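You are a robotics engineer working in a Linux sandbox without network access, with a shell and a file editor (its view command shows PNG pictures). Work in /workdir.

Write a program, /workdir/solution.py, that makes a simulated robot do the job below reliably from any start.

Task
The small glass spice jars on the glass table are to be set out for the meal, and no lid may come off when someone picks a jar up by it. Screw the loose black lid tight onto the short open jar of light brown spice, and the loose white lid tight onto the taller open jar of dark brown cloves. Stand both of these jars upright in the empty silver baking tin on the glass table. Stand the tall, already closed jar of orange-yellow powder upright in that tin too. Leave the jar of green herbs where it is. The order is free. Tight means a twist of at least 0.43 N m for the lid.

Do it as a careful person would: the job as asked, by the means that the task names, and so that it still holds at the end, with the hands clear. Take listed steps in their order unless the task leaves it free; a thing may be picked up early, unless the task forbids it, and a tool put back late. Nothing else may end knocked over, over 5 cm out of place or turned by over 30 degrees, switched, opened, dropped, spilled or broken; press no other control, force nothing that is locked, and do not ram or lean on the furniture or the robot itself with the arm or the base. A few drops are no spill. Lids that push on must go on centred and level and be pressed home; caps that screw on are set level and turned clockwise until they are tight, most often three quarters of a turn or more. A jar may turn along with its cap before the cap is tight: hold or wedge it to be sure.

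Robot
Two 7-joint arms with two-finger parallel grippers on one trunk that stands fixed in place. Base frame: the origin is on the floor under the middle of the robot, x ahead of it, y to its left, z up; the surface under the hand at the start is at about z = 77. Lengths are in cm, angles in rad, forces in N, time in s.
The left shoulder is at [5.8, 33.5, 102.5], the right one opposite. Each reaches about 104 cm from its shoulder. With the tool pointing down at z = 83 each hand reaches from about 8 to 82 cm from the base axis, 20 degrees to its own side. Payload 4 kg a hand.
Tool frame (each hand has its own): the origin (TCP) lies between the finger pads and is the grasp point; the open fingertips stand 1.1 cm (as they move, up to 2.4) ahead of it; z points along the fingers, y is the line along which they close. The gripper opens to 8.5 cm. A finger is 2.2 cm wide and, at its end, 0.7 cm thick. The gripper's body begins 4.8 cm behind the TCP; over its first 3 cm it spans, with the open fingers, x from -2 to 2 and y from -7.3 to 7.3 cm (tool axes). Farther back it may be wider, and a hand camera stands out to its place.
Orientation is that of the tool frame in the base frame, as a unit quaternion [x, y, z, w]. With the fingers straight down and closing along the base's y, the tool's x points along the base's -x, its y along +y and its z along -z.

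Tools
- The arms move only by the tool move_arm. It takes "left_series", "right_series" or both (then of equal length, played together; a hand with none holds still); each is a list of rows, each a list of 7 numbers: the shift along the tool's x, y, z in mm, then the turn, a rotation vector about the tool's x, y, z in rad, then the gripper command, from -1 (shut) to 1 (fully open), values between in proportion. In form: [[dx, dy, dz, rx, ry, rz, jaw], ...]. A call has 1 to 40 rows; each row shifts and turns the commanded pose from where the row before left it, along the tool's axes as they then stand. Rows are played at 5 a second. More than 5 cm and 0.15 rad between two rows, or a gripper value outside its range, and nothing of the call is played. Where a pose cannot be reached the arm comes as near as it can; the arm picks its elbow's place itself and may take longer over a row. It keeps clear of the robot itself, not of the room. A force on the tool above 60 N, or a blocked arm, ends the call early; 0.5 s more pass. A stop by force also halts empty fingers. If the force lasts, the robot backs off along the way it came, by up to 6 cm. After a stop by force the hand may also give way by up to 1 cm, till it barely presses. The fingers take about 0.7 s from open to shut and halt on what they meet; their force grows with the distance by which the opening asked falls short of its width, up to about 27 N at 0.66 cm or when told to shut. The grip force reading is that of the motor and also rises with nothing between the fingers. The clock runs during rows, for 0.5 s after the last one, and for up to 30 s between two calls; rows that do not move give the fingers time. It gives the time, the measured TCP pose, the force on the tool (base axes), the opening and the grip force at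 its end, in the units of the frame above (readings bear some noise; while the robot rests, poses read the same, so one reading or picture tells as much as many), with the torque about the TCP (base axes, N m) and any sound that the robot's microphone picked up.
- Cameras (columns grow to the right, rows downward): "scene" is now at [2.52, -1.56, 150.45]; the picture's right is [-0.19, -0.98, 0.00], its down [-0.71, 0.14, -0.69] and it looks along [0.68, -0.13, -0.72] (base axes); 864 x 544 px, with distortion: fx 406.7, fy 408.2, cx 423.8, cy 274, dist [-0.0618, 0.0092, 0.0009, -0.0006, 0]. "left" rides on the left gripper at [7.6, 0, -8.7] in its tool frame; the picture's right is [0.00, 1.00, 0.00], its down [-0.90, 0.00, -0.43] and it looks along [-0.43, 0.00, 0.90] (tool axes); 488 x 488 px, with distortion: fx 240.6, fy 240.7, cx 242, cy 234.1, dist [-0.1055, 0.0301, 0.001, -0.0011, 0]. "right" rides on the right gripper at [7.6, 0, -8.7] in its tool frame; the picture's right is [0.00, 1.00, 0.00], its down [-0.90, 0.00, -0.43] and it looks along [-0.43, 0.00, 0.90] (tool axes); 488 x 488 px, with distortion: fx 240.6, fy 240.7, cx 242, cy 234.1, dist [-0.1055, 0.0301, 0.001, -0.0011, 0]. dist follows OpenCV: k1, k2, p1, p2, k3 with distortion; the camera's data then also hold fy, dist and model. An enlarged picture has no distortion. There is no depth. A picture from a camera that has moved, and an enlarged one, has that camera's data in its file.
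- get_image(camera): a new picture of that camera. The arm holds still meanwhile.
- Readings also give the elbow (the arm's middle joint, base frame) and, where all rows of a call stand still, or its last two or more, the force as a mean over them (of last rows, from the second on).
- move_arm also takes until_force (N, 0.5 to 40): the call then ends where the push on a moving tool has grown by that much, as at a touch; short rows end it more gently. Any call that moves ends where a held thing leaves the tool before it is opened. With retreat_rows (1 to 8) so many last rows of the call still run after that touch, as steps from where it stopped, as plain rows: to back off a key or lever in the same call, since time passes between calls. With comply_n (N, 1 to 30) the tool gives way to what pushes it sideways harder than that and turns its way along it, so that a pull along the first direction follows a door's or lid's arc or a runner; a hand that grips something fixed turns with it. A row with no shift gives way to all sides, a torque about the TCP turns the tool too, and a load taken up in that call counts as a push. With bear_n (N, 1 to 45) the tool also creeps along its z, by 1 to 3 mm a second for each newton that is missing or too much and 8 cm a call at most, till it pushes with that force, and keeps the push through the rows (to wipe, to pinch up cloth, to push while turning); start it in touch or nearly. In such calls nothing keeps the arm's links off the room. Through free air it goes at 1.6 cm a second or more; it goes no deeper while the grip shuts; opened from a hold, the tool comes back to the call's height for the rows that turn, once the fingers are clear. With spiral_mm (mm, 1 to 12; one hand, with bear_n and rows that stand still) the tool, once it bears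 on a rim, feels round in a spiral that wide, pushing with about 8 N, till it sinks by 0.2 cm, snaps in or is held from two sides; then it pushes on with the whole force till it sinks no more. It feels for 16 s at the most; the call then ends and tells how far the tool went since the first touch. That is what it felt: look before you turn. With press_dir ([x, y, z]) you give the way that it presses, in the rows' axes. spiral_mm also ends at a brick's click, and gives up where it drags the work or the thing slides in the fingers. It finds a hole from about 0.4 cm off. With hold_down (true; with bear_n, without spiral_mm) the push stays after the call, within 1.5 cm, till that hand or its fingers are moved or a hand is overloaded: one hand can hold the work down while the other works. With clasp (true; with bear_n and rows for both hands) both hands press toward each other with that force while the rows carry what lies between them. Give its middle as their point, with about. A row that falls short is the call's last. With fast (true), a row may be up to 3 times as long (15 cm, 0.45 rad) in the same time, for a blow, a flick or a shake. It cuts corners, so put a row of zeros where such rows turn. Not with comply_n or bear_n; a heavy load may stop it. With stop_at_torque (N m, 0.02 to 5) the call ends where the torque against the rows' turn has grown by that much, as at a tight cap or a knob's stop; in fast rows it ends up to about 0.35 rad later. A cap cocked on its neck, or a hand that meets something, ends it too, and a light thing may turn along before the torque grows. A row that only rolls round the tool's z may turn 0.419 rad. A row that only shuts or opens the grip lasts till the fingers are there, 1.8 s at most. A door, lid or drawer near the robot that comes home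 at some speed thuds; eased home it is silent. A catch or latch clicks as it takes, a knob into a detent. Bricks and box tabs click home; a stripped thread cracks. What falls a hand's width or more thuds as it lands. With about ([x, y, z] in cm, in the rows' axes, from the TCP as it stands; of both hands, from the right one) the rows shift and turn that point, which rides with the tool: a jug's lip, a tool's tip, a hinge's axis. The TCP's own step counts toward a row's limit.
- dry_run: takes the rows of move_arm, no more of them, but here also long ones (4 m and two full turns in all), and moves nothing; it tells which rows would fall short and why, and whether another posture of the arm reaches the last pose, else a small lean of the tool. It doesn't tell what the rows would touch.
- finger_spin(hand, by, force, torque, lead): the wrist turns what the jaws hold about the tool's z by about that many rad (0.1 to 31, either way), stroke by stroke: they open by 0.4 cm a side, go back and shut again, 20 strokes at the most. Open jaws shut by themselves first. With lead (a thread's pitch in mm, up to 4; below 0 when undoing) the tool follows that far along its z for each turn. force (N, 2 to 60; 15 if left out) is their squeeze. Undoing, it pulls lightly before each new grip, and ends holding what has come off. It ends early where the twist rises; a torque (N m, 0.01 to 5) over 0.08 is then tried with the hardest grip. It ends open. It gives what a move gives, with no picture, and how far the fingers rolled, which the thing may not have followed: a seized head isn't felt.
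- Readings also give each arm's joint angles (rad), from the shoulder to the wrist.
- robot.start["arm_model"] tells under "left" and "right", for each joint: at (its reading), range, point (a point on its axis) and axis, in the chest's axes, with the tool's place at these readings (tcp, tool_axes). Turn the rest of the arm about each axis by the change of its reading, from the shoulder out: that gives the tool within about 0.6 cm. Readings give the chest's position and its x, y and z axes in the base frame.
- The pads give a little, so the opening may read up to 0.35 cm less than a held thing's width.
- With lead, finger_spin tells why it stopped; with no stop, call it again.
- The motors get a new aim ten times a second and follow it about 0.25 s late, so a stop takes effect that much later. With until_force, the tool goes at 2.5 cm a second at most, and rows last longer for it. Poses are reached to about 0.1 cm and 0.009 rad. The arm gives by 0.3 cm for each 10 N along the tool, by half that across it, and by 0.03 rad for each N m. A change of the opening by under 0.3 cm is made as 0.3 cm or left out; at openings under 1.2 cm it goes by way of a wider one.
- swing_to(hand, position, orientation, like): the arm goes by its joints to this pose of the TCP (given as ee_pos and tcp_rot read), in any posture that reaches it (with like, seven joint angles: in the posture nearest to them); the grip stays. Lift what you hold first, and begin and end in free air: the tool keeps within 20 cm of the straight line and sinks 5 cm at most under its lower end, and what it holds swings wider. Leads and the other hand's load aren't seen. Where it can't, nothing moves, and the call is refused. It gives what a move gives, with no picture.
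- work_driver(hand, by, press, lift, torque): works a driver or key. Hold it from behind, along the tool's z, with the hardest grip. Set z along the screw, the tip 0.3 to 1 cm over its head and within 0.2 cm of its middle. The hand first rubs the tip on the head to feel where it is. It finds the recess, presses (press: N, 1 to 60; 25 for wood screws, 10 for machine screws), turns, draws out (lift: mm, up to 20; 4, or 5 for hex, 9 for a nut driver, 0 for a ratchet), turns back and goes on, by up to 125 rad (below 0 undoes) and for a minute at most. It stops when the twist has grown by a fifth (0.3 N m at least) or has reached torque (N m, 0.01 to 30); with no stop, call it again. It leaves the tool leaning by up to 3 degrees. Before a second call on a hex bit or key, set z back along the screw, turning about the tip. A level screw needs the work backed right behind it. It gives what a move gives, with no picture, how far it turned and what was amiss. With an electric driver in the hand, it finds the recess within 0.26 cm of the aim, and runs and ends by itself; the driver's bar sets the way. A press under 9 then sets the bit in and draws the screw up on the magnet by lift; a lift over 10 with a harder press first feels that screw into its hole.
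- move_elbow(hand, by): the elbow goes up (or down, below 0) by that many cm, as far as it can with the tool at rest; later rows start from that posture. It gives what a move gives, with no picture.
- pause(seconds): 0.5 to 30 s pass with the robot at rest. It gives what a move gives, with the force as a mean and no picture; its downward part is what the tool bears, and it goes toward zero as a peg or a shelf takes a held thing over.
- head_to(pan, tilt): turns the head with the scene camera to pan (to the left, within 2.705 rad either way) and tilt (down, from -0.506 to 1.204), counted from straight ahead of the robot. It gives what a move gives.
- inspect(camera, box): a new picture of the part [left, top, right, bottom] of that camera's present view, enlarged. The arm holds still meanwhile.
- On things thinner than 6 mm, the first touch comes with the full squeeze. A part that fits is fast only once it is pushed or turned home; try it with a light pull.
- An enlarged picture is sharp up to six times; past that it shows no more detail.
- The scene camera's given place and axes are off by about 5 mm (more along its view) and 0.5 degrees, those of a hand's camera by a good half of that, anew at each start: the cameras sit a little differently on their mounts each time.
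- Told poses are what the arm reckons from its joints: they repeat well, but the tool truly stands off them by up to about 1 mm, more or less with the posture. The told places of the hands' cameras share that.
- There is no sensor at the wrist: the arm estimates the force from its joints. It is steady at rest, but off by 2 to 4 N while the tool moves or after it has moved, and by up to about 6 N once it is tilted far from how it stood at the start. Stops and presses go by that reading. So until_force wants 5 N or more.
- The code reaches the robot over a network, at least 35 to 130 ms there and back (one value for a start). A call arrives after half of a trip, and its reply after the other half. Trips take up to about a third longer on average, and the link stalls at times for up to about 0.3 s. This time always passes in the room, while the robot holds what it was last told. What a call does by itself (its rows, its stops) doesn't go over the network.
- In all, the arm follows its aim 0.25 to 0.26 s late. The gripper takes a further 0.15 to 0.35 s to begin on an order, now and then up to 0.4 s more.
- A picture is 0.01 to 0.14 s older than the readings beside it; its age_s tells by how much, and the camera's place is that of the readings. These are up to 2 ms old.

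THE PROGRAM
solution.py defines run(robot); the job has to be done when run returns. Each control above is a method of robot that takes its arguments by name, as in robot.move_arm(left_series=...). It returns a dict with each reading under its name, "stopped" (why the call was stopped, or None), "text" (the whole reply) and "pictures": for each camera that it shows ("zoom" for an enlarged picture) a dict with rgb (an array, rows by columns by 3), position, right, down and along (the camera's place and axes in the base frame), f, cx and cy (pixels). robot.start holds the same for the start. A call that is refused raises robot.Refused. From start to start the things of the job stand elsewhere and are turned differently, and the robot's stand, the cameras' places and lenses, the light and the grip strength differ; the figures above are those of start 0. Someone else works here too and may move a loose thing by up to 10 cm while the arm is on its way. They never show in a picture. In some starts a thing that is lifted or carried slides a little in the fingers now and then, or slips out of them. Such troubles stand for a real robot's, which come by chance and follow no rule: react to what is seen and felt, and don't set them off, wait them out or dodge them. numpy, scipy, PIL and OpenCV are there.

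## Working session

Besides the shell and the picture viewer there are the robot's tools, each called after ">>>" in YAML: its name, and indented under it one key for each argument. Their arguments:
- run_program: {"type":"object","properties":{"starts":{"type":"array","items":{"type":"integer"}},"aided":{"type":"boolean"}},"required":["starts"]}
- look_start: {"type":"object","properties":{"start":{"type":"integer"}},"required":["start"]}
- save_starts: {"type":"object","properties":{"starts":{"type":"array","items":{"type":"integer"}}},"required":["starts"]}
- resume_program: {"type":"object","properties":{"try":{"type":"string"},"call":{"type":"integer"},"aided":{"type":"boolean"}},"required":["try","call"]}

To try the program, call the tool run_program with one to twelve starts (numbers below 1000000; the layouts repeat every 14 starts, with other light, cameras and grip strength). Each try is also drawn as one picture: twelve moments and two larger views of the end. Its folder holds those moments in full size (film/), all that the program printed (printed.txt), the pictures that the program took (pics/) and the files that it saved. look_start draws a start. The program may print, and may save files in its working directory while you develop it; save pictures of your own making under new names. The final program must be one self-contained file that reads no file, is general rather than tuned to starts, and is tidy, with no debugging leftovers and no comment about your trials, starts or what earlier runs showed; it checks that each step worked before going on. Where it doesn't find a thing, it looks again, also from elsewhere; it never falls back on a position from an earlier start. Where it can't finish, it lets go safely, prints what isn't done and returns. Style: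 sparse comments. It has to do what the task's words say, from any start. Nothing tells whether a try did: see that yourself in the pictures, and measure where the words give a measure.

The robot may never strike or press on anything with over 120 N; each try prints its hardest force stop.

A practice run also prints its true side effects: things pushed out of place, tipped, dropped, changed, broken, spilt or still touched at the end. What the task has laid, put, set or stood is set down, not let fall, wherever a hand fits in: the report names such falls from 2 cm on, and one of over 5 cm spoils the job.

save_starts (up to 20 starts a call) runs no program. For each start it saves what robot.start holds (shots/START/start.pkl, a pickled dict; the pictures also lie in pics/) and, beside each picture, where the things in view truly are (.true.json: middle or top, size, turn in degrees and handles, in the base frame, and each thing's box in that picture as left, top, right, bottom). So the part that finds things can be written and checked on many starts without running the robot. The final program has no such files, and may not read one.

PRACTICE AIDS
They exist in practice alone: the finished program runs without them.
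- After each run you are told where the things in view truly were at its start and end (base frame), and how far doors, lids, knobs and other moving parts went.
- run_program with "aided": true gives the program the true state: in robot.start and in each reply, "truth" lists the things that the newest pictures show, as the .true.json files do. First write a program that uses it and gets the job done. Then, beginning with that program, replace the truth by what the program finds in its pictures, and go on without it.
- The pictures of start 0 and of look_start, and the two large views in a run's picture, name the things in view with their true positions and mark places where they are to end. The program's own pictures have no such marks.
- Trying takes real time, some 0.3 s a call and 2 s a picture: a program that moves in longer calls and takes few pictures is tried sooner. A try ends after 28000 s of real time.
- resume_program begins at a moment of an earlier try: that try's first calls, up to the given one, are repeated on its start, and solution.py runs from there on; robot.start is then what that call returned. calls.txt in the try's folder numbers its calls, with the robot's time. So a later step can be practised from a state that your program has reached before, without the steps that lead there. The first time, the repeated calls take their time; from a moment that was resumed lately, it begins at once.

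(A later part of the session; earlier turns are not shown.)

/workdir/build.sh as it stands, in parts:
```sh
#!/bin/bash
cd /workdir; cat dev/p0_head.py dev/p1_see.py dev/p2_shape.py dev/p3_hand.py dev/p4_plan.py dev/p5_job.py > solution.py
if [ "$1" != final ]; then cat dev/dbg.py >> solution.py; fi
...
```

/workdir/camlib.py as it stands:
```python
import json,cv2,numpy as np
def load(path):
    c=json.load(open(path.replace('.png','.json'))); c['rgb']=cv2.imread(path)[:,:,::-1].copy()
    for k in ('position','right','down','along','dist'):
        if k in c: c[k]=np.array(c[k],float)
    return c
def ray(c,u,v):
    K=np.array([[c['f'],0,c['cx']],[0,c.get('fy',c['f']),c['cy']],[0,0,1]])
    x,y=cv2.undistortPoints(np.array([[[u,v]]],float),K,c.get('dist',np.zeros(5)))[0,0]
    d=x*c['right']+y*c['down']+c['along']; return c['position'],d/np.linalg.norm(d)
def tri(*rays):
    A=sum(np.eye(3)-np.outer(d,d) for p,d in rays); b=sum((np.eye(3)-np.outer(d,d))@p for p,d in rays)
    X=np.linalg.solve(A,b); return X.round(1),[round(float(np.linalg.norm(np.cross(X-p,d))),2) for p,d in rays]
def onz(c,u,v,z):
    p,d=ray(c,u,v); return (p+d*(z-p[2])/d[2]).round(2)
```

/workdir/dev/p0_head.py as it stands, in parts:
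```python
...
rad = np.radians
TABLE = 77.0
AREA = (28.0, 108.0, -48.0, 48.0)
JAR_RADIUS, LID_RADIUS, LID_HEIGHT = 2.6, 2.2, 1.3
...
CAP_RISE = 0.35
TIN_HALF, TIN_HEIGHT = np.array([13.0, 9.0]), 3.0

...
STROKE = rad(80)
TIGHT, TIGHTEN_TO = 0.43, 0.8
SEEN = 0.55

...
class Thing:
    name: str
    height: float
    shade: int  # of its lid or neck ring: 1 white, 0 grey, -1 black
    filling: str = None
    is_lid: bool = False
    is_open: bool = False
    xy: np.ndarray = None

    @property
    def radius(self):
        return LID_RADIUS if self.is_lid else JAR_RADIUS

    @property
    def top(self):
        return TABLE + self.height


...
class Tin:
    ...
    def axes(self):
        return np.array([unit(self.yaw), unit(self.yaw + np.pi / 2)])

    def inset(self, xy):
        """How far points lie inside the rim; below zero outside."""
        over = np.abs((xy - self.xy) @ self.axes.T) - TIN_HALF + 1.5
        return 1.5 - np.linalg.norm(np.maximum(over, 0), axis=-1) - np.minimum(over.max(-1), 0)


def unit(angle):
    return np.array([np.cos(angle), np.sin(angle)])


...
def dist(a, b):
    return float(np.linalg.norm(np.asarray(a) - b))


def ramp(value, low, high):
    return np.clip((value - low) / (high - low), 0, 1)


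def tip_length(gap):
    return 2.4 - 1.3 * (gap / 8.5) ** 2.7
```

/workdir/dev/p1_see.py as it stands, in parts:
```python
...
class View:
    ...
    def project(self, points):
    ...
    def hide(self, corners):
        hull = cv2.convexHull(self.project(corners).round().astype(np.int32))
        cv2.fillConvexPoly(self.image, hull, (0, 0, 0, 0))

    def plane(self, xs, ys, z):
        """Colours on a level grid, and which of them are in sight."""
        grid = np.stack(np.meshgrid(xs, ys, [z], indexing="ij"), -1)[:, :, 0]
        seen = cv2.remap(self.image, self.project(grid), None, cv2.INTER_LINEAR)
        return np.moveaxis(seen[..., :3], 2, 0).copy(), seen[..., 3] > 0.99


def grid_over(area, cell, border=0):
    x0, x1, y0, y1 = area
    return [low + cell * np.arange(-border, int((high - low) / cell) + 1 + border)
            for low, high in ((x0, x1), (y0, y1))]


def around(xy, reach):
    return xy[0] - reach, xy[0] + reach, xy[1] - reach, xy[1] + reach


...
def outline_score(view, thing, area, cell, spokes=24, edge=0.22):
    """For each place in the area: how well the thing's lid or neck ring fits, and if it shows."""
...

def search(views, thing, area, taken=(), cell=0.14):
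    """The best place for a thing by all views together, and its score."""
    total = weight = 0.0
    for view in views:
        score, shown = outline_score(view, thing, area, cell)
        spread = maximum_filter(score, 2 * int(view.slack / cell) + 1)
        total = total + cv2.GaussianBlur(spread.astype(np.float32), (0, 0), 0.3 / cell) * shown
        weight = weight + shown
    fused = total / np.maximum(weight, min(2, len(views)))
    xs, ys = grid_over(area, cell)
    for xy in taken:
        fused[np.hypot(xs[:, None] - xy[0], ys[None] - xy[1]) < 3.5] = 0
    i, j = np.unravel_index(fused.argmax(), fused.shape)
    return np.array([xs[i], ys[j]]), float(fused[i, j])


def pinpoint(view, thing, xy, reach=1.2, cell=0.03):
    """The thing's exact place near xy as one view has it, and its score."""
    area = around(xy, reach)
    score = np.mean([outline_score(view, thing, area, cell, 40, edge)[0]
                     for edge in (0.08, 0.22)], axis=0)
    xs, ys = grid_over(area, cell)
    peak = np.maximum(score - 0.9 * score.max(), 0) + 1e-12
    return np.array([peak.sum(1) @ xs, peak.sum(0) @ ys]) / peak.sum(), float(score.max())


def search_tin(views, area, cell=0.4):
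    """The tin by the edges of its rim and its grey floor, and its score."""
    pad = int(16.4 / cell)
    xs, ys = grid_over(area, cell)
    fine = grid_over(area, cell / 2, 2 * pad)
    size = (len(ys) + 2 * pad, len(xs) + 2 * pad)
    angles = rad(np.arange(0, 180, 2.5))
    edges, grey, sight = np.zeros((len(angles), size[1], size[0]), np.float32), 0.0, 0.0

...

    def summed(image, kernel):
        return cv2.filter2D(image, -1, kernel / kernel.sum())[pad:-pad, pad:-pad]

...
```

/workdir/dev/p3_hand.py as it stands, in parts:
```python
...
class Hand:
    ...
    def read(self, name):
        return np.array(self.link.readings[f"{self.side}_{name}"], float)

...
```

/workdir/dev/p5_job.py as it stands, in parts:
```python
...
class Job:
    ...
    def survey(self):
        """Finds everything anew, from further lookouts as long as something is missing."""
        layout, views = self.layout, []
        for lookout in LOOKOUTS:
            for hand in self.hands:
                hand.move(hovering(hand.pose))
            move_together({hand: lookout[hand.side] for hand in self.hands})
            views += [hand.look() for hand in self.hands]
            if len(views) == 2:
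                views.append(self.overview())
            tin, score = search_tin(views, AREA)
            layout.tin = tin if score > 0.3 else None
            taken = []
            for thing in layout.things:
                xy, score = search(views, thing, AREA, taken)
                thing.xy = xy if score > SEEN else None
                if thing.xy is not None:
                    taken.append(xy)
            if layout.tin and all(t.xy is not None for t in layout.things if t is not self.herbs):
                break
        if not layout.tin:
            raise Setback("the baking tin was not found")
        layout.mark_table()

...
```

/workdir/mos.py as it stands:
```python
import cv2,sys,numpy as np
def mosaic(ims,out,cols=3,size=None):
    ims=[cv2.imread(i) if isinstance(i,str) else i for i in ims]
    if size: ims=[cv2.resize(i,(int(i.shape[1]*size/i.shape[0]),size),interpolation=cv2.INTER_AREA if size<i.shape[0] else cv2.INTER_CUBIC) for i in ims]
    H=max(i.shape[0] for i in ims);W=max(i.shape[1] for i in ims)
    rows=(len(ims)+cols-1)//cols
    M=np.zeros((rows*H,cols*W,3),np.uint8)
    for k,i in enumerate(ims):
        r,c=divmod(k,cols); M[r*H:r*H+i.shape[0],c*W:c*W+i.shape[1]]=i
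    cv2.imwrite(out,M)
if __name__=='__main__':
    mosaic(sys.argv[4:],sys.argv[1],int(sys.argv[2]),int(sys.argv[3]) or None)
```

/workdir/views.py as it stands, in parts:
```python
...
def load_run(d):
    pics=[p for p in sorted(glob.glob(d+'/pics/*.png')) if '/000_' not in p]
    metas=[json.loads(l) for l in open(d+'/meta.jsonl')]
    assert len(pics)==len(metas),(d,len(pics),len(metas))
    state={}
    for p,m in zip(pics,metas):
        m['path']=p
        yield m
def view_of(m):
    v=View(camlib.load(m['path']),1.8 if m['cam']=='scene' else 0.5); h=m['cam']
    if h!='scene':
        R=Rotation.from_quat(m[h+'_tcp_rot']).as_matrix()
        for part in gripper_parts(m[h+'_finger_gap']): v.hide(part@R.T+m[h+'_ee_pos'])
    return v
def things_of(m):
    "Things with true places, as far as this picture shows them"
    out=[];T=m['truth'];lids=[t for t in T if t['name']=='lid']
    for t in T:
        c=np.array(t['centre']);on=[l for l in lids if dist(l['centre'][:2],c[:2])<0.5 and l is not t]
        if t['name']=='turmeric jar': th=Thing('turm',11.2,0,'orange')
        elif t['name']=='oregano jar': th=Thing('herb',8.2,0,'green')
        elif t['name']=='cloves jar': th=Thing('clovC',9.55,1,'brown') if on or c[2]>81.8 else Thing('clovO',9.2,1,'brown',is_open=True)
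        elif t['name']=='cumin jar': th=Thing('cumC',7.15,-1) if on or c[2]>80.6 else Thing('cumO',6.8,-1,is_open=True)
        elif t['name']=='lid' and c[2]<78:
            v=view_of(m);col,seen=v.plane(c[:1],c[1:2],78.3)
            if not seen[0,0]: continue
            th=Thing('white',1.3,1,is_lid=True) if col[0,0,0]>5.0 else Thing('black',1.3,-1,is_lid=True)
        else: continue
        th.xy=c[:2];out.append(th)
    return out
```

```bash
cd /workdir && cat > survey_eval.py <<'E'
from views import *
import collections,multiprocessing as mp
def one(d):
    out=[];group=[]
    for m in load_run(d):
        if 'survey' in m['who'] and not (m['cam']=='scene' and m['kind']=='get_image'):
            group.append(m)
            if m['kind']=='inspect':
                vs=[view_of(g) for g in group[-3:]];ts={}
                for g in group[-3:]:
                    for t in things_of(g): ts[t.name]=t
                group=[];line=''
                for n,t in sorted(ts.items()):
                    xy,s=search(vs,t,around(t.xy,2));xf,f=search(vs,t,AREA,[o.xy for o in ts.values()]);_,f2=search(vs,t,AREA,[t.xy])
                    line+=' %s %.2f/%.2f/%.2f e%.1f'%(n,s,f,f2,dist(xy,t.xy))
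                out.append(d[5:]+line+' tin %.2f'%search_tin(vs,AREA)[1])
    return out
if __name__=='__main__':
    with mp.Pool(2) as p:
        for o in p.imap(one,sys.argv[1:]): print('\n'.join(o),flush=True)
E
time python3 survey_eval.py runs/010_start* runs/011_start*
```

```text
010_start0 black 0.93/0.51/0.51 e0.3 clovO 0.95/0.24/0.26 e0.5 cumO 0.88/0.36/0.44 e0.5 turm 0.90/0.50/0.50 e0.4 white 0.98/0.48/0.48 e0.3 tin 0.63
010_start0 clovC 0.88/0.54/0.62 e0.5 cumC 0.90/0.50/0.50 e0.4 turm 0.97/0.51/0.51 e0.4 tin 0.51
010_start1 black 0.73/0.54/0.54 e0.4 clovO 0.94/0.24/0.26 e0.2 cumO 0.94/0.40/0.40 e0.4 turm 0.88/0.49/0.49 e0.2 white 0.98/0.51/0.51 e0.4 tin 0.54
010_start1 clovC 0.81/0.54/0.54 e0.6 cumC 0.93/0.50/0.50 e0.4 turm 0.83/0.49/0.49 e0.3 tin 0.42
010_start2 black 0.94/0.56/0.56 e0.2 clovO 0.94/0.25/0.26 e0.3 cumO 0.87/0.34/0.36 e0.3 turm 0.86/0.48/0.48 e0.3 white 0.99/0.54/0.54 e0.2 tin 0.61
010_start2 clovC 0.91/0.49/0.54 e0.1 cumC 0.90/0.47/0.47 e0.3 turm 0.96/0.49/0.49 e0.2 tin 0.53
010_start3 black 0.71/0.50/0.50 e0.1 clovO 0.90/0.28/0.28 e0.1 cumO 0.86/0.40/0.40 e0.3 turm 0.89/0.47/0.47 e0.2 white 0.98/0.49/0.49 e0.2 tin 0.49
010_start3 clovC 0.81/0.45/0.53 e0.4 cumC 0.84/0.48/0.48 e0.2 turm 0.76/0.55/0.55 e0.1 tin 0.41
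010_start4 black 0.84/0.52/0.52 e0.1 clovO 0.91/0.26/0.26 e0.5 cumO 0.64/0.40/0.40 e0.3 turm 0.89/0.46/0.46 e0.3 white 0.99/0.52/0.52 e0.4 tin 0.52
010_start4 clovC 0.72/0.73/0.73 e0.2 cumC 0.89/0.49/0.49 e0.3 turm 0.93/0.56/0.56 e0.4 tin 0.41
010_start5 black 0.86/0.51/0.51 e0.2 clovO 0.95/0.20/0.23 e0.3 cumO 0.92/0.33/0.33 e0.4 turm 0.94/0.52/0.52 e0.3 white 0.98/0.47/0.47 e0.4 tin 0.45
010_start5 clovC 0.84/0.73/0.73 e0.5 cumC 0.92/0.47/0.47 e0.4 turm 0.91/0.53/0.53 e0.4 tin 0.36
011_start10 black 0.84/0.48/0.48 e0.2 clovO 0.89/0.21/0.26 e0.2 cumO 0.82/0.39/0.39 e0.5 turm 0.86/0.50/0.50 e0.2 white 0.97/0.50/0.50 e0.2 tin 0.56
011_start10 clovC 0.81/0.70/0.70 e0.6 cumC 0.88/0.49/0.53 e0.3 turm 0.82/0.49/0.49 e0.3 tin 0.45
011_start11 black 0.87/0.48/0.48 e0.1 clovO 0.98/0.31/0.31 e0.8 cumO 0.84/0.36/0.59 e0.1 turm 0.89/0.55/0.55 e0.1 white 0.83/0.44/0.44 e0.3 tin 0.51
011_start11 clovC 0.76/0.74/0.95 e0.3 cumC 0.79/0.61/0.61 e0.1 turm 0.99/0.54/0.54 e0.6 tin 0.44
011_start12 black 0.91/0.51/0.51 e0.4 clovO 0.91/0.26/0.26 e0.1 cumO 0.95/0.39/0.44 e0.4 turm 0.94/0.47/0.47 e0.3 white 0.97/0.50/0.50 e0.4 tin 0.58
011_start12 clovC 0.92/0.54/0.61 e0.4 cumC 0.93/0.53/0.53 e0.3 turm 0.85/0.56/0.56 e0.4 tin 0.45
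011_start13 black 0.65/0.45/0.45 e0.3 clovO 0.87/0.23/0.23 e0.1 cumO 0.66/0.35/0.36 e0.5 turm 0.86/0.54/0.54 e0.1 white 0.97/0.53/0.53 e0.1 tin 0.49
011_start13 clovC 0.78/0.68/0.68 e0.3 cumC 0.82/0.47/0.47 e0.2 turm 0.88/0.58/0.58 e0.4 tin 0.37
011_start13 clovC 0.81/0.69/0.69 e0.4 cumC 0.81/0.44/0.44 e0.1 turm 0.86/0.57/0.57 e0.4 tin 0.37
011_start6 black 0.93/0.55/0.55 e0.3 clovO 0.92/0.25/0.28 e0.2 cumO 0.86/0.38/0.38 e0.3 turm 0.87/0.50/0.50 e0.2 white 0.97/0.52/0.52 e0.2 tin 0.58
011_start6 clovC 0.72/0.60/0.60 e0.5 cumC 0.87/0.45/0.45 e0.1 turm 0.85/0.50/0.50 e0.3 tin 0.47
011_start7 black 0.64/0.55/0.55 e0.2 clovO 0.94/0.22/0.22 e0.1 cumO 0.86/0.35/0.43 e0.4 turm 0.83/0.53/0.53 e0.1 white 0.99/0.49/0.49 e0.2 tin 0.56
011_start7 clovC 0.83/0.60/0.60 e0.2 cumC 0.93/0.52/0.52 e0.3 turm 0.94/0.53/0.53 e0.3 tin 0.47
011_start8 black 0.95/0.49/0.49 e0.2 clovO 0.92/0.24/0.24 e0.1 cumO 0.88/0.37/0.37 e0.2 turm 0.91/0.51/0.51 e0.3 white 0.99/0.53/0.53 e0.3 tin 0.56
011_start8 clovC 0.68/0.65/0.65 e0.7 cumC 0.84/0.47/0.47 e0.4 turm 0.79/0.50/0.50 e0.6 tin 0.45
011_start9 black 0.92/0.52/0.52 e0.4 clovO 0.94/0.26/0.31 e0.4 cumO 0.87/0.41/0.41 e0.5 turm 0.95/0.50/0.50 e0.5 white 0.99/0.51/0.51 e0.3 tin 0.61
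011_start9 clovC 0.91/0.67/0.67 e0.3 cumC 0.82/0.47/0.47 e0.8 turm 0.98/0.66/0.66 e0.2 tin 0.50
011_start9 clovC 0.90/0.68/0.68 e0.3 cumC 0.92/0.47/0.47 e0.4 turm 0.97/0.65/0.65 e0.2 tin 0.48
real	1m26.251s
user	2m30.902s
sys	0m6.104s
```

```bash
cd /workdir && cat > survey_dbg.py <<'E'
from views import *
from mos import mosaic
def groups(d):
    group=[]
    for m in load_run(d):
        if 'survey' in m['who'] and not (m['cam']=='scene' and m['kind']=='get_image'):
            group.append(m)
            if m['kind']=='inspect': yield group[-3:]; group=[]
if __name__=='__main__':
  ims=[]
  for spec in sys.argv[1:]:
    d,k,n=spec.split(':');g=list(groups('runs/'+d))[int(k)];vs=[view_of(m) for m in g];ts={t.name:t for m in g for t in things_of(m)};t=ts[n]
    xf,f=search(vs,t,AREA,[o.xy for o in ts.values()])
    for c in (t.xy,xf):
      for m,v in zip(g,vs):
        xs,ys=grid_over(around(c,7),0.075);G=np.stack(np.meshgrid(xs,ys,[t.top],indexing='ij'),-1)[:,:,0]
        im=cv2.remap(cv2.imread(m['path']),v.project(G),None,cv2.INTER_CUBIC)
        cv2.putText(im,'%s %.2f'%(n,search([v],t,around(c,0.3))[1]),(3,14),0,.5,(0,255,0));ims.append(im)
    print(spec,t.xy,xf,f)
  mosaic(ims,'/tmp/m.png',6)
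E
python3 survey_dbg.py 010_start4:1:clovC 011_start8:1:clovC 011_start11:1:clovC 011_start7:0:black 011_start13:0:black 010_start4:0:cumO
```

```text
010_start4:1:clovC [79.8  5. ] [88.76 -9.08] 0.7316314379374186
011_start8:1:clovC [87.   5.5] [96.18 -7.26] 0.6478592753410339
011_start11:1:clovC [79.3 13. ] [88.9  -1.52] 0.742465098698934
011_start7:0:black [ 63.6 -21.2] [86.94  8.84] 0.5524951616923014
011_start13:0:black [ 70.7 -21.2] [80.36 22.98] 0.45156272252400714
010_start4:0:cumO [ 65.2 -12.3] [32.9  29.84] 0.403441846370697
```

View /tmp/m.png

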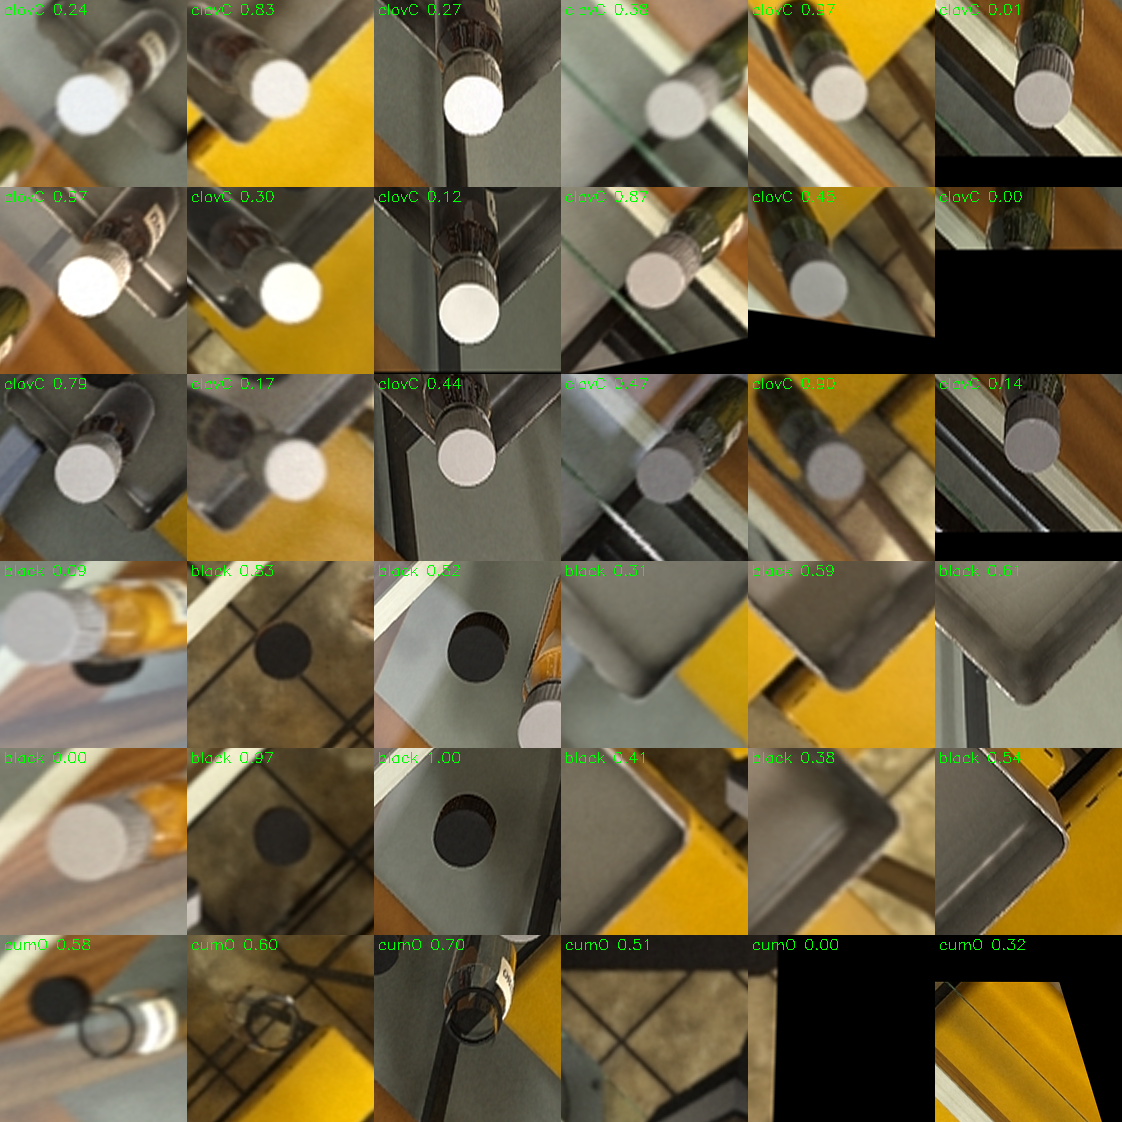

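```bash
cd /workdir && cat > tin_eval.py <<'E'
from survey_dbg import *
import multiprocessing as mp
src=open('dev/p1_see.py').read(); src=src[src.index('def search_tin'):]
exec(src.replace('def search_tin(views, area, cell=0.4)','def false_tin(views, area, true, cell=0.4)').replace("        i, j = np.unravel","        score[np.hypot(xs[:,None]-true[0],ys[None]-true[1])<3]=0\n        i, j = np.unravel"))
def one(d):
    out=[]
    for g in groups(d):
        vs=[view_of(m) for m in g];T=[t for m in g for t in m['truth'] if t['name']=='baking tin'][0]['centre'][:2]
        tin,s=search_tin(vs,AREA);f,fs=false_tin(vs,AREA,T)
        out.append('%.2f e%.1f y%.0f / %.2f d%.0f'%(s,dist(tin.xy,T),np.degrees(tin.yaw),fs,dist(f.xy,T)))
    return d[5:]+'  '+' | '.join(out)
if __name__=='__main__':
    with mp.Pool(2) as p:
        for o in p.imap(one,sys.argv[1:]): print(o,flush=True)
E
python3 tin_eval.py runs/010_start* runs/011_start*
```

```text
010_start0  0.63 e0.3 y135 / 0.36 d42 | 0.51 e0.3 y135 / 0.35 d42
010_start1  0.54 e0.3 y135 / 0.32 d42 | 0.42 e0.3 y135 / 0.32 d42
010_start2  0.61 e0.7 y135 / 0.36 d3 | 0.53 e0.6 y135 / 0.35 d3
010_start3  0.49 e0.3 y135 / 0.32 d42 | 0.41 e0.3 y135 / 0.30 d42
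010_start4  0.52 e0.3 y135 / 0.36 d42 | 0.41 e0.3 y135 / 0.35 d42
010_start5  0.45 e0.3 y135 / 0.31 d42 | 0.36 e0.3 y135 / 0.31 d42
011_start10  0.56 e0.3 y135 / 0.34 d42 | 0.45 e0.3 y135 / 0.33 d42
011_start11  0.51 e0.4 y135 / 0.38 d42 | 0.44 e0.2 y135 / 0.38 d42
011_start12  0.58 e0.3 y135 / 0.33 d42 | 0.45 e0.3 y135 / 0.32 d42
011_start13  0.49 e0.2 y135 / 0.29 d3 | 0.37 e0.2 y135 / 0.27 d43 | 0.37 e0.2 y135 / 0.27 d56
011_start6  0.58 e0.2 y135 / 0.39 d49 | 0.47 e0.2 y135 / 0.39 d49
011_start7  0.56 e0.6 y135 / 0.33 d42 | 0.47 e0.3 y135 / 0.31 d42
011_start8  0.56 e0.4 y135 / 0.30 d46 | 0.45 e0.4 y135 / 0.31 d46
011_start9  0.61 e0.6 y135 / 0.32 d3 | 0.50 e0.3 y135 / 0.31 d42 | 0.48 e0.3 y135 / 0.31 d42
```

```bash
cd /workdir && cat > tin_dbg.py <<'E'
from tin_eval import *
ims=[]
for spec in sys.argv[1:]:
    d,k=spec.split(':');g=list(groups('runs/'+d))[int(k)];vs=[view_of(m) for m in g];T=[t for m in g for t in m['truth'] if t['name']=='baking tin'][0]['centre'][:2]
    f,fs=false_tin(vs,AREA,T);print(f,fs)
    for m,v in zip(g,vs):
        xs,ys=grid_over(AREA,0.2);G=np.stack(np.meshgrid(xs,ys,[80],indexing='ij'),-1)[:,:,0]
        im=cv2.remap(cv2.imread(m['path']),v.project(G),None,cv2.INTER_CUBIC)
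        c=f.xy+np.array([[1,1],[1,-1],[-1,-1],[-1,1]])*TIN_HALF@f.axes
        cv2.polylines(im,[((c-[AREA[0],AREA[2]])/0.2)[:,::-1].astype(np.int32)],True,(0,255,0),1);ims.append(im)
mosaic(ims,'/tmp/m.png',3)
E
python3 tin_dbg.py 010_start5:0 011_start6:1
```

```text
Tin(xy=array([108. , -14.4]), yaw=np.float64(2.356194490192345)) 0.30551835894584656
Tin(xy=array([ 99.6, -36.8]), yaw=np.float64(0.7853981633974483)) 0.38551515340805054
```

View /tmp/m.png

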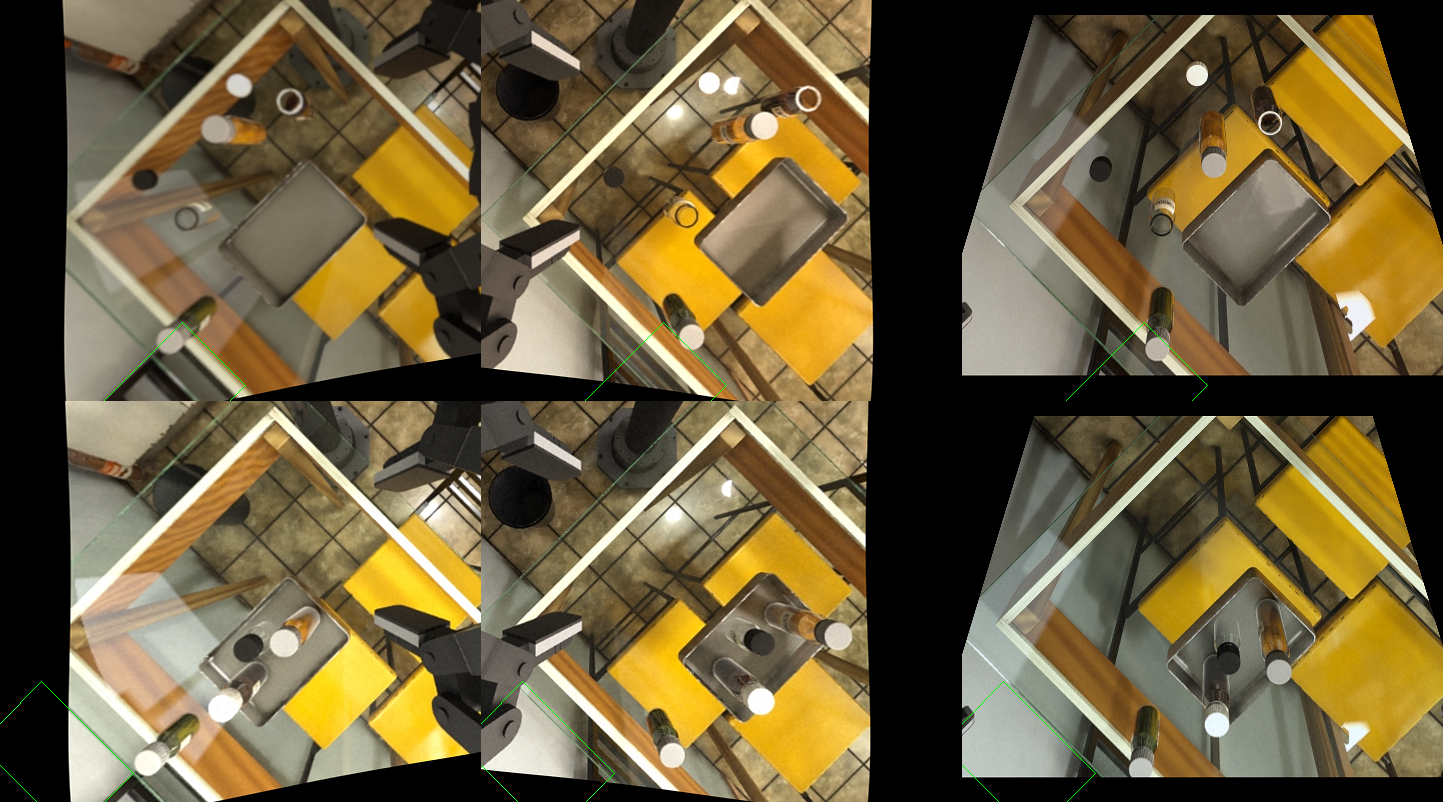

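```bash
cd /workdir && python3 - <<'E'
p='dev/p0_head.py'; s=open(p).read()
s=s.replace("TIN_HALF, TIN_HEIGHT = np.array([13.0, 9.0]), 3.0","TIN_HALF, TIN_HEIGHT, TIN_FLOOR = np.array([13.0, 9.0]), 3.0, 0.4")
s=s.replace("""    xy: np.ndarray = None

""","""    xy: np.ndarray = None  # where it was last seen or left
    base: float = 0.0  # how high above the table it stands
    found: bool = False

""",1).replace("return TABLE + self.height","return TABLE + self.base + self.height")
s=s.replace("SEEN = 0.55","SEEN = 0.6").replace("TIGHT, TIGHTEN_TO = 0.43, 0.8","TIGHT, TIGHTEN_TO = 0.43, 0.75")
s=s.replace('''def tip_length(gap):''','''def circle(xy, radius, z):
    return np.array([[*(xy + radius * unit(a)), z] for a in np.arange(16) * np.pi / 8])


def tip_length(gap):''')
open(p,'w').write(s)

p='dev/p1_see.py'; s=open(p).read()
s=s.replace('''    def plane(self''','''    def hide_behind(self, things, z):
        """Leaves out what these things cover of the level z."""
        for thing in things:
            if thing.top > z + 1.5:
                self.hide(np.vstack([circle(thing.xy, LID_RADIUS, h) for h in (z, thing.top)]))

    def plane(self''')
old=s[s.index("def search(views"):s.index("def pinpoint")]
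new='''def staying_put(xs, ys, last):
    """A bonus for the place where a thing was, and a penalty for places far from it."""
    if last is None:
        return 0.0
    away = np.hypot(xs[:, None] - last[0], ys[None] - last[1])
    return 0.2 * (ramp(away, 2.0, 1.5) - ramp(away, 12.0, 14.0))


def search(views, thing, area, others=(), cell=0.14):
    """The best place for a thing by all views together, and its score."""
    total = weight = 0.0
    for view in views:
        score, shown = outline_score(view, thing, area, cell)
        spread = maximum_filter(score, 2 * int(view.slack / cell) + 1)
        total = total + cv2.GaussianBlur(spread.astype(np.float32), (0, 0), 0.3 / cell) * shown
        weight = weight + shown
    xs, ys = grid_over(area, cell)
    fused = total / np.maximum(weight, min(2, len(views))) + staying_put(xs, ys, thing.xy)
    for other in others:
        fused[np.hypot(xs[:, None] - other.xy[0], ys[None] - other.xy[1]) < 3.5] = 0
    i, j = np.unravel_index(fused.argmax(), fused.shape)
    return np.array([xs[i], ys[j]]), float(fused[i, j])


'''
s=s.replace(old,new)
old=s[s.index("    def summed(image"):]
new='''    def mean(image, kernel):
        total, weight = (cv2.filter2D(a, -1, kernel / kernel.sum())[pad:-pad, pad:-pad]
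                         for a in (image, sight))
        return np.maximum(total, 0) / np.maximum(weight, 1.8)

    offsets = cell * np.arange(-pad, pad + 1)
    offsets = np.stack(np.meshgrid(offsets, offsets, indexing="ij"), -1)
    best = (None, -1.0)
    for k, yaw in enumerate(angles):
        local = offsets @ Tin(0, yaw).axes.T
        inside = np.abs(local) < TIN_HALF - 1.5
        score = 0.3 + 0.7 * mean(grey, 1.0 * inside.all(-1))
        for axis, sign in product((0, 1), (1, -1)):
            side = ramp(np.abs(sign * local[..., axis] - TIN_HALF[axis] + 0.15), cell, 0)
            facing = edges[(k + axis * len(angles) // 2) % len(angles)]
            score = score * mean(facing, side * inside[..., 1 - axis]) ** 0.25
        score = score + 0.4 * staying_put(xs, ys, last and last.xy)
        i, j = np.unravel_index(score.argmax(), score.shape)
        if score[i, j] > best[1]:
            best = (Tin(np.array([xs[i], ys[j]]), yaw), float(score[i, j]))
    return best


'''
s=s.replace(old,new).replace("def search_tin(views, area, cell=0.4):","def search_tin(views, area, last, cell=0.4):")
open(p,'w').write(s)
E
cat > survey_eval.py <<'E'
from survey_dbg import *
import multiprocessing as mp, copy
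src=open('dev/p1_see.py').read(); src=src[src.index('def search_tin'):]
exec(src.replace('def search_tin(views, area, last, cell=0.4)','def false_tin(views, area, last, true, cell=0.4)').replace("        i, j = np.unravel","        score[np.hypot(xs[:,None]-true[0],ys[None]-true[1])<3]=0\n        i, j = np.unravel"))
def one(d):
    out=[];herb=[t for m in load_run(d) for t in m['truth'] if t['name']=='oregano jar'][0]
    for g in groups(d):
        vs=[view_of(m) for m in g];ts={t.name:t for m in g for t in things_of(m)};line=''
        ts['herb']=Thing('herb',8.2,0,'green',xy=np.array(herb['centre'][:2]))
        T=[t for m in g for t in m['truth'] if t['name']=='baking tin'][0]['centre'][:2];tin0=Tin(np.array(T),rad(135))
        done=[]
        for t in ts.values(): t.base=0.4*(tin0.inset(t.xy)>0)
        for t in sorted(ts.values(),key=lambda t:-t.top):
            for v in vs: v.hide_behind(done,t.top)
            u=copy.copy(t);u.xy=None
            xy,s=search(vs,u,around(t.xy,2));xf,f=search(vs,u,AREA,done+[t])
            line+=' %s %.2f/%.2f'%(t.name,s,f)+('(d%.0f)'%dist(xf,t.xy) if f>0.6 else '');done.append(t)
        tin,s=search_tin(vs,AREA,None);f,fs=false_tin(vs,AREA,None,T)
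        out.append(d[9:]+line+' tin %.2f e%.1f y%.0f/%.2f d%.0f'%(s,dist(tin.xy,T),np.degrees(tin.yaw),fs,dist(f.xy,T)))
    return out
if __name__=='__main__':
    with mp.Pool(2) as p:
        for o in p.imap(one,sys.argv[1:]): print('\n'.join(o),flush=True)
E
time python3 survey_eval.py runs/010_start* runs/011_start*
```

```text
start0 turm 0.90/0.50 clovO 0.95/0.26 herb 0.89/0.31 cumO 0.88/0.36 black 0.93/0.51 white 0.98/0.48 tin 0.61 e0.3 y135/0.32 d3
start0 turm 0.98/0.52 clovC 0.88/0.56 herb 0.85/0.35 cumC 0.91/0.54 tin 0.60 e0.3 y135/0.35 d3
start1 turm 0.88/0.49 clovO 0.94/0.26 herb 0.76/0.33 cumO 0.94/0.40 black 0.95/0.54 white 0.98/0.51 tin 0.52 e0.3 y135/0.25 d3
start1 turm 0.97/0.50 clovC 0.88/0.54 herb 0.73/0.36 cumC 0.95/0.49 tin 0.49 e0.3 y135/0.29 d3
start2 turm 0.86/0.48 clovO 0.94/0.26 herb 0.80/0.43 cumO 0.87/0.34 black 0.94/0.56 white 0.99/0.54 tin 0.60 e0.6 y135/0.36 d3
start2 turm 0.94/0.49 clovC 0.97/0.56 herb 0.79/0.34 cumC 0.89/0.52 tin 0.60 e0.6 y135/0.36 d3
start3 turm 0.89/0.47 clovO 0.90/0.28 herb 0.60/0.36 cumO 0.86/0.40 black 0.96/0.50 white 0.98/0.49 tin 0.48 e0.3 y135/0.27 d3
start3 turm 0.98/0.56 clovC 0.85/0.41 herb 0.57/0.38 cumC 0.87/0.54 tin 0.46 e0.3 y135/0.27 d3
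start4 turm 0.89/0.46 clovO 0.91/0.26 herb 0.61/0.33 cumO 0.64/0.40 black 0.78/0.52 white 0.99/0.52 tin 0.50 e0.3 y135/0.25 d3
start4 turm 0.91/0.58 clovC 0.74/0.68(d17) herb 0.61/0.34 cumC 0.87/0.54 tin 0.48 e0.3 y135/0.28 d3
start5 turm 0.94/0.52 clovO 0.95/0.23 herb 0.54/0.28 cumO 0.92/0.33 black 0.86/0.51 white 0.98/0.47 tin 0.44 e0.3 y135/0.21 d3
start5 turm 0.96/0.54 clovC 0.88/0.71(d17) herb 0.57/0.33 cumC 0.92/0.54 tin 0.42 e0.3 y135/0.24 d3
start10 turm 0.86/0.50 clovO 0.89/0.26 herb 0.70/0.30 cumO 0.82/0.39 black 0.96/0.48 white 0.97/0.50 tin 0.54 e0.3 y135/0.26 d3
start10 turm 0.92/0.48 clovC 0.88/0.64(d17) herb 0.70/0.38 cumC 0.93/0.55 tin 0.52 e0.3 y135/0.31 d3
start11 turm 0.89/0.55 clovO 0.98/0.31 herb 0.66/0.41 cumO 0.84/0.36 black 0.87/0.48 white 0.83/0.42 tin 0.50 e0.2 y135/0.31 d3
start11 turm 0.99/0.55 clovC 0.90/0.65(d18) herb 0.79/0.40 cumC 0.87/0.61(d41) tin 0.49 e0.2 y135/0.28 d3
start12 turm 0.94/0.47 clovO 0.91/0.26 herb 0.74/0.36 cumO 0.95/0.39 black 0.91/0.51 white 0.97/0.50 tin 0.57 e0.3 y135/0.32 d3
start12 turm 0.97/0.57 clovC 0.95/0.56 herb 0.73/0.37 cumC 0.93/0.56 tin 0.53 e0.3 y135/0.33 d3
start13 turm 0.86/0.54 clovO 0.87/0.23 herb 0.45/0.28 cumO 0.66/0.35 white 0.97/0.53 black 0.97/0.45 tin 0.47 e0.2 y135/0.29 d3
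start13 turm 0.90/0.52 clovC 0.80/0.62(d16) herb 0.42/0.35 cumC 0.82/0.53 tin 0.43 e0.2 y135/0.26 d3
start13 turm 0.87/0.53 clovC 0.84/0.64(d16) herb 0.46/0.36 cumC 0.85/0.49 tin 0.43 e0.2 y135/0.25 d3
start6 turm 0.87/0.50 clovO 0.92/0.28 herb 0.60/0.37 cumO 0.86/0.38 black 0.93/0.55 white 0.97/0.52 tin 0.57 e0.2 y135/0.28 d3
start6 turm 0.92/0.47 clovC 0.75/0.60 herb 0.57/0.37 cumC 0.90/0.52 tin 0.55 e0.2 y135/0.31 d3
start7 turm 0.83/0.53 clovO 0.94/0.24 herb 0.54/0.32 cumO 0.86/0.35 black 0.90/0.55 white 0.99/0.49 tin 0.54 e0.6 y135/0.29 d3
start7 turm 0.96/0.54 clovC 0.81/0.57 herb 0.56/0.34 cumC 0.89/0.56 tin 0.54 e0.3 y135/0.31 d3
start8 turm 0.91/0.51 clovO 0.92/0.24 herb 0.67/0.29 cumO 0.88/0.41 black 0.95/0.54 white 0.99/0.53 tin 0.55 e0.4 y135/0.25 d3
start8 turm 0.94/0.52 clovC 0.95/0.61(d15) herb 0.68/0.37 cumC 0.88/0.52 tin 0.53 e0.4 y135/0.28 d3
start9 turm 0.95/0.50 clovO 0.94/0.31 herb 0.77/0.29 cumO 0.87/0.41 black 0.92/0.52 white 0.99/0.51 tin 0.59 e0.6 y135/0.30 d3
start9 turm 0.97/0.67(d7) clovC 0.92/0.66(d17) herb 0.75/0.35 cumC 0.82/0.53 tin 0.58 e0.3 y135/0.29 d3
start9 turm 0.96/0.66(d7) clovC 0.91/0.66(d17) herb 0.75/0.35 cumC 0.91/0.56 tin 0.56 e0.6 y135/0.28 d3
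real	2m2.383s
user	3m43.582s
sys	0m4.697s
```

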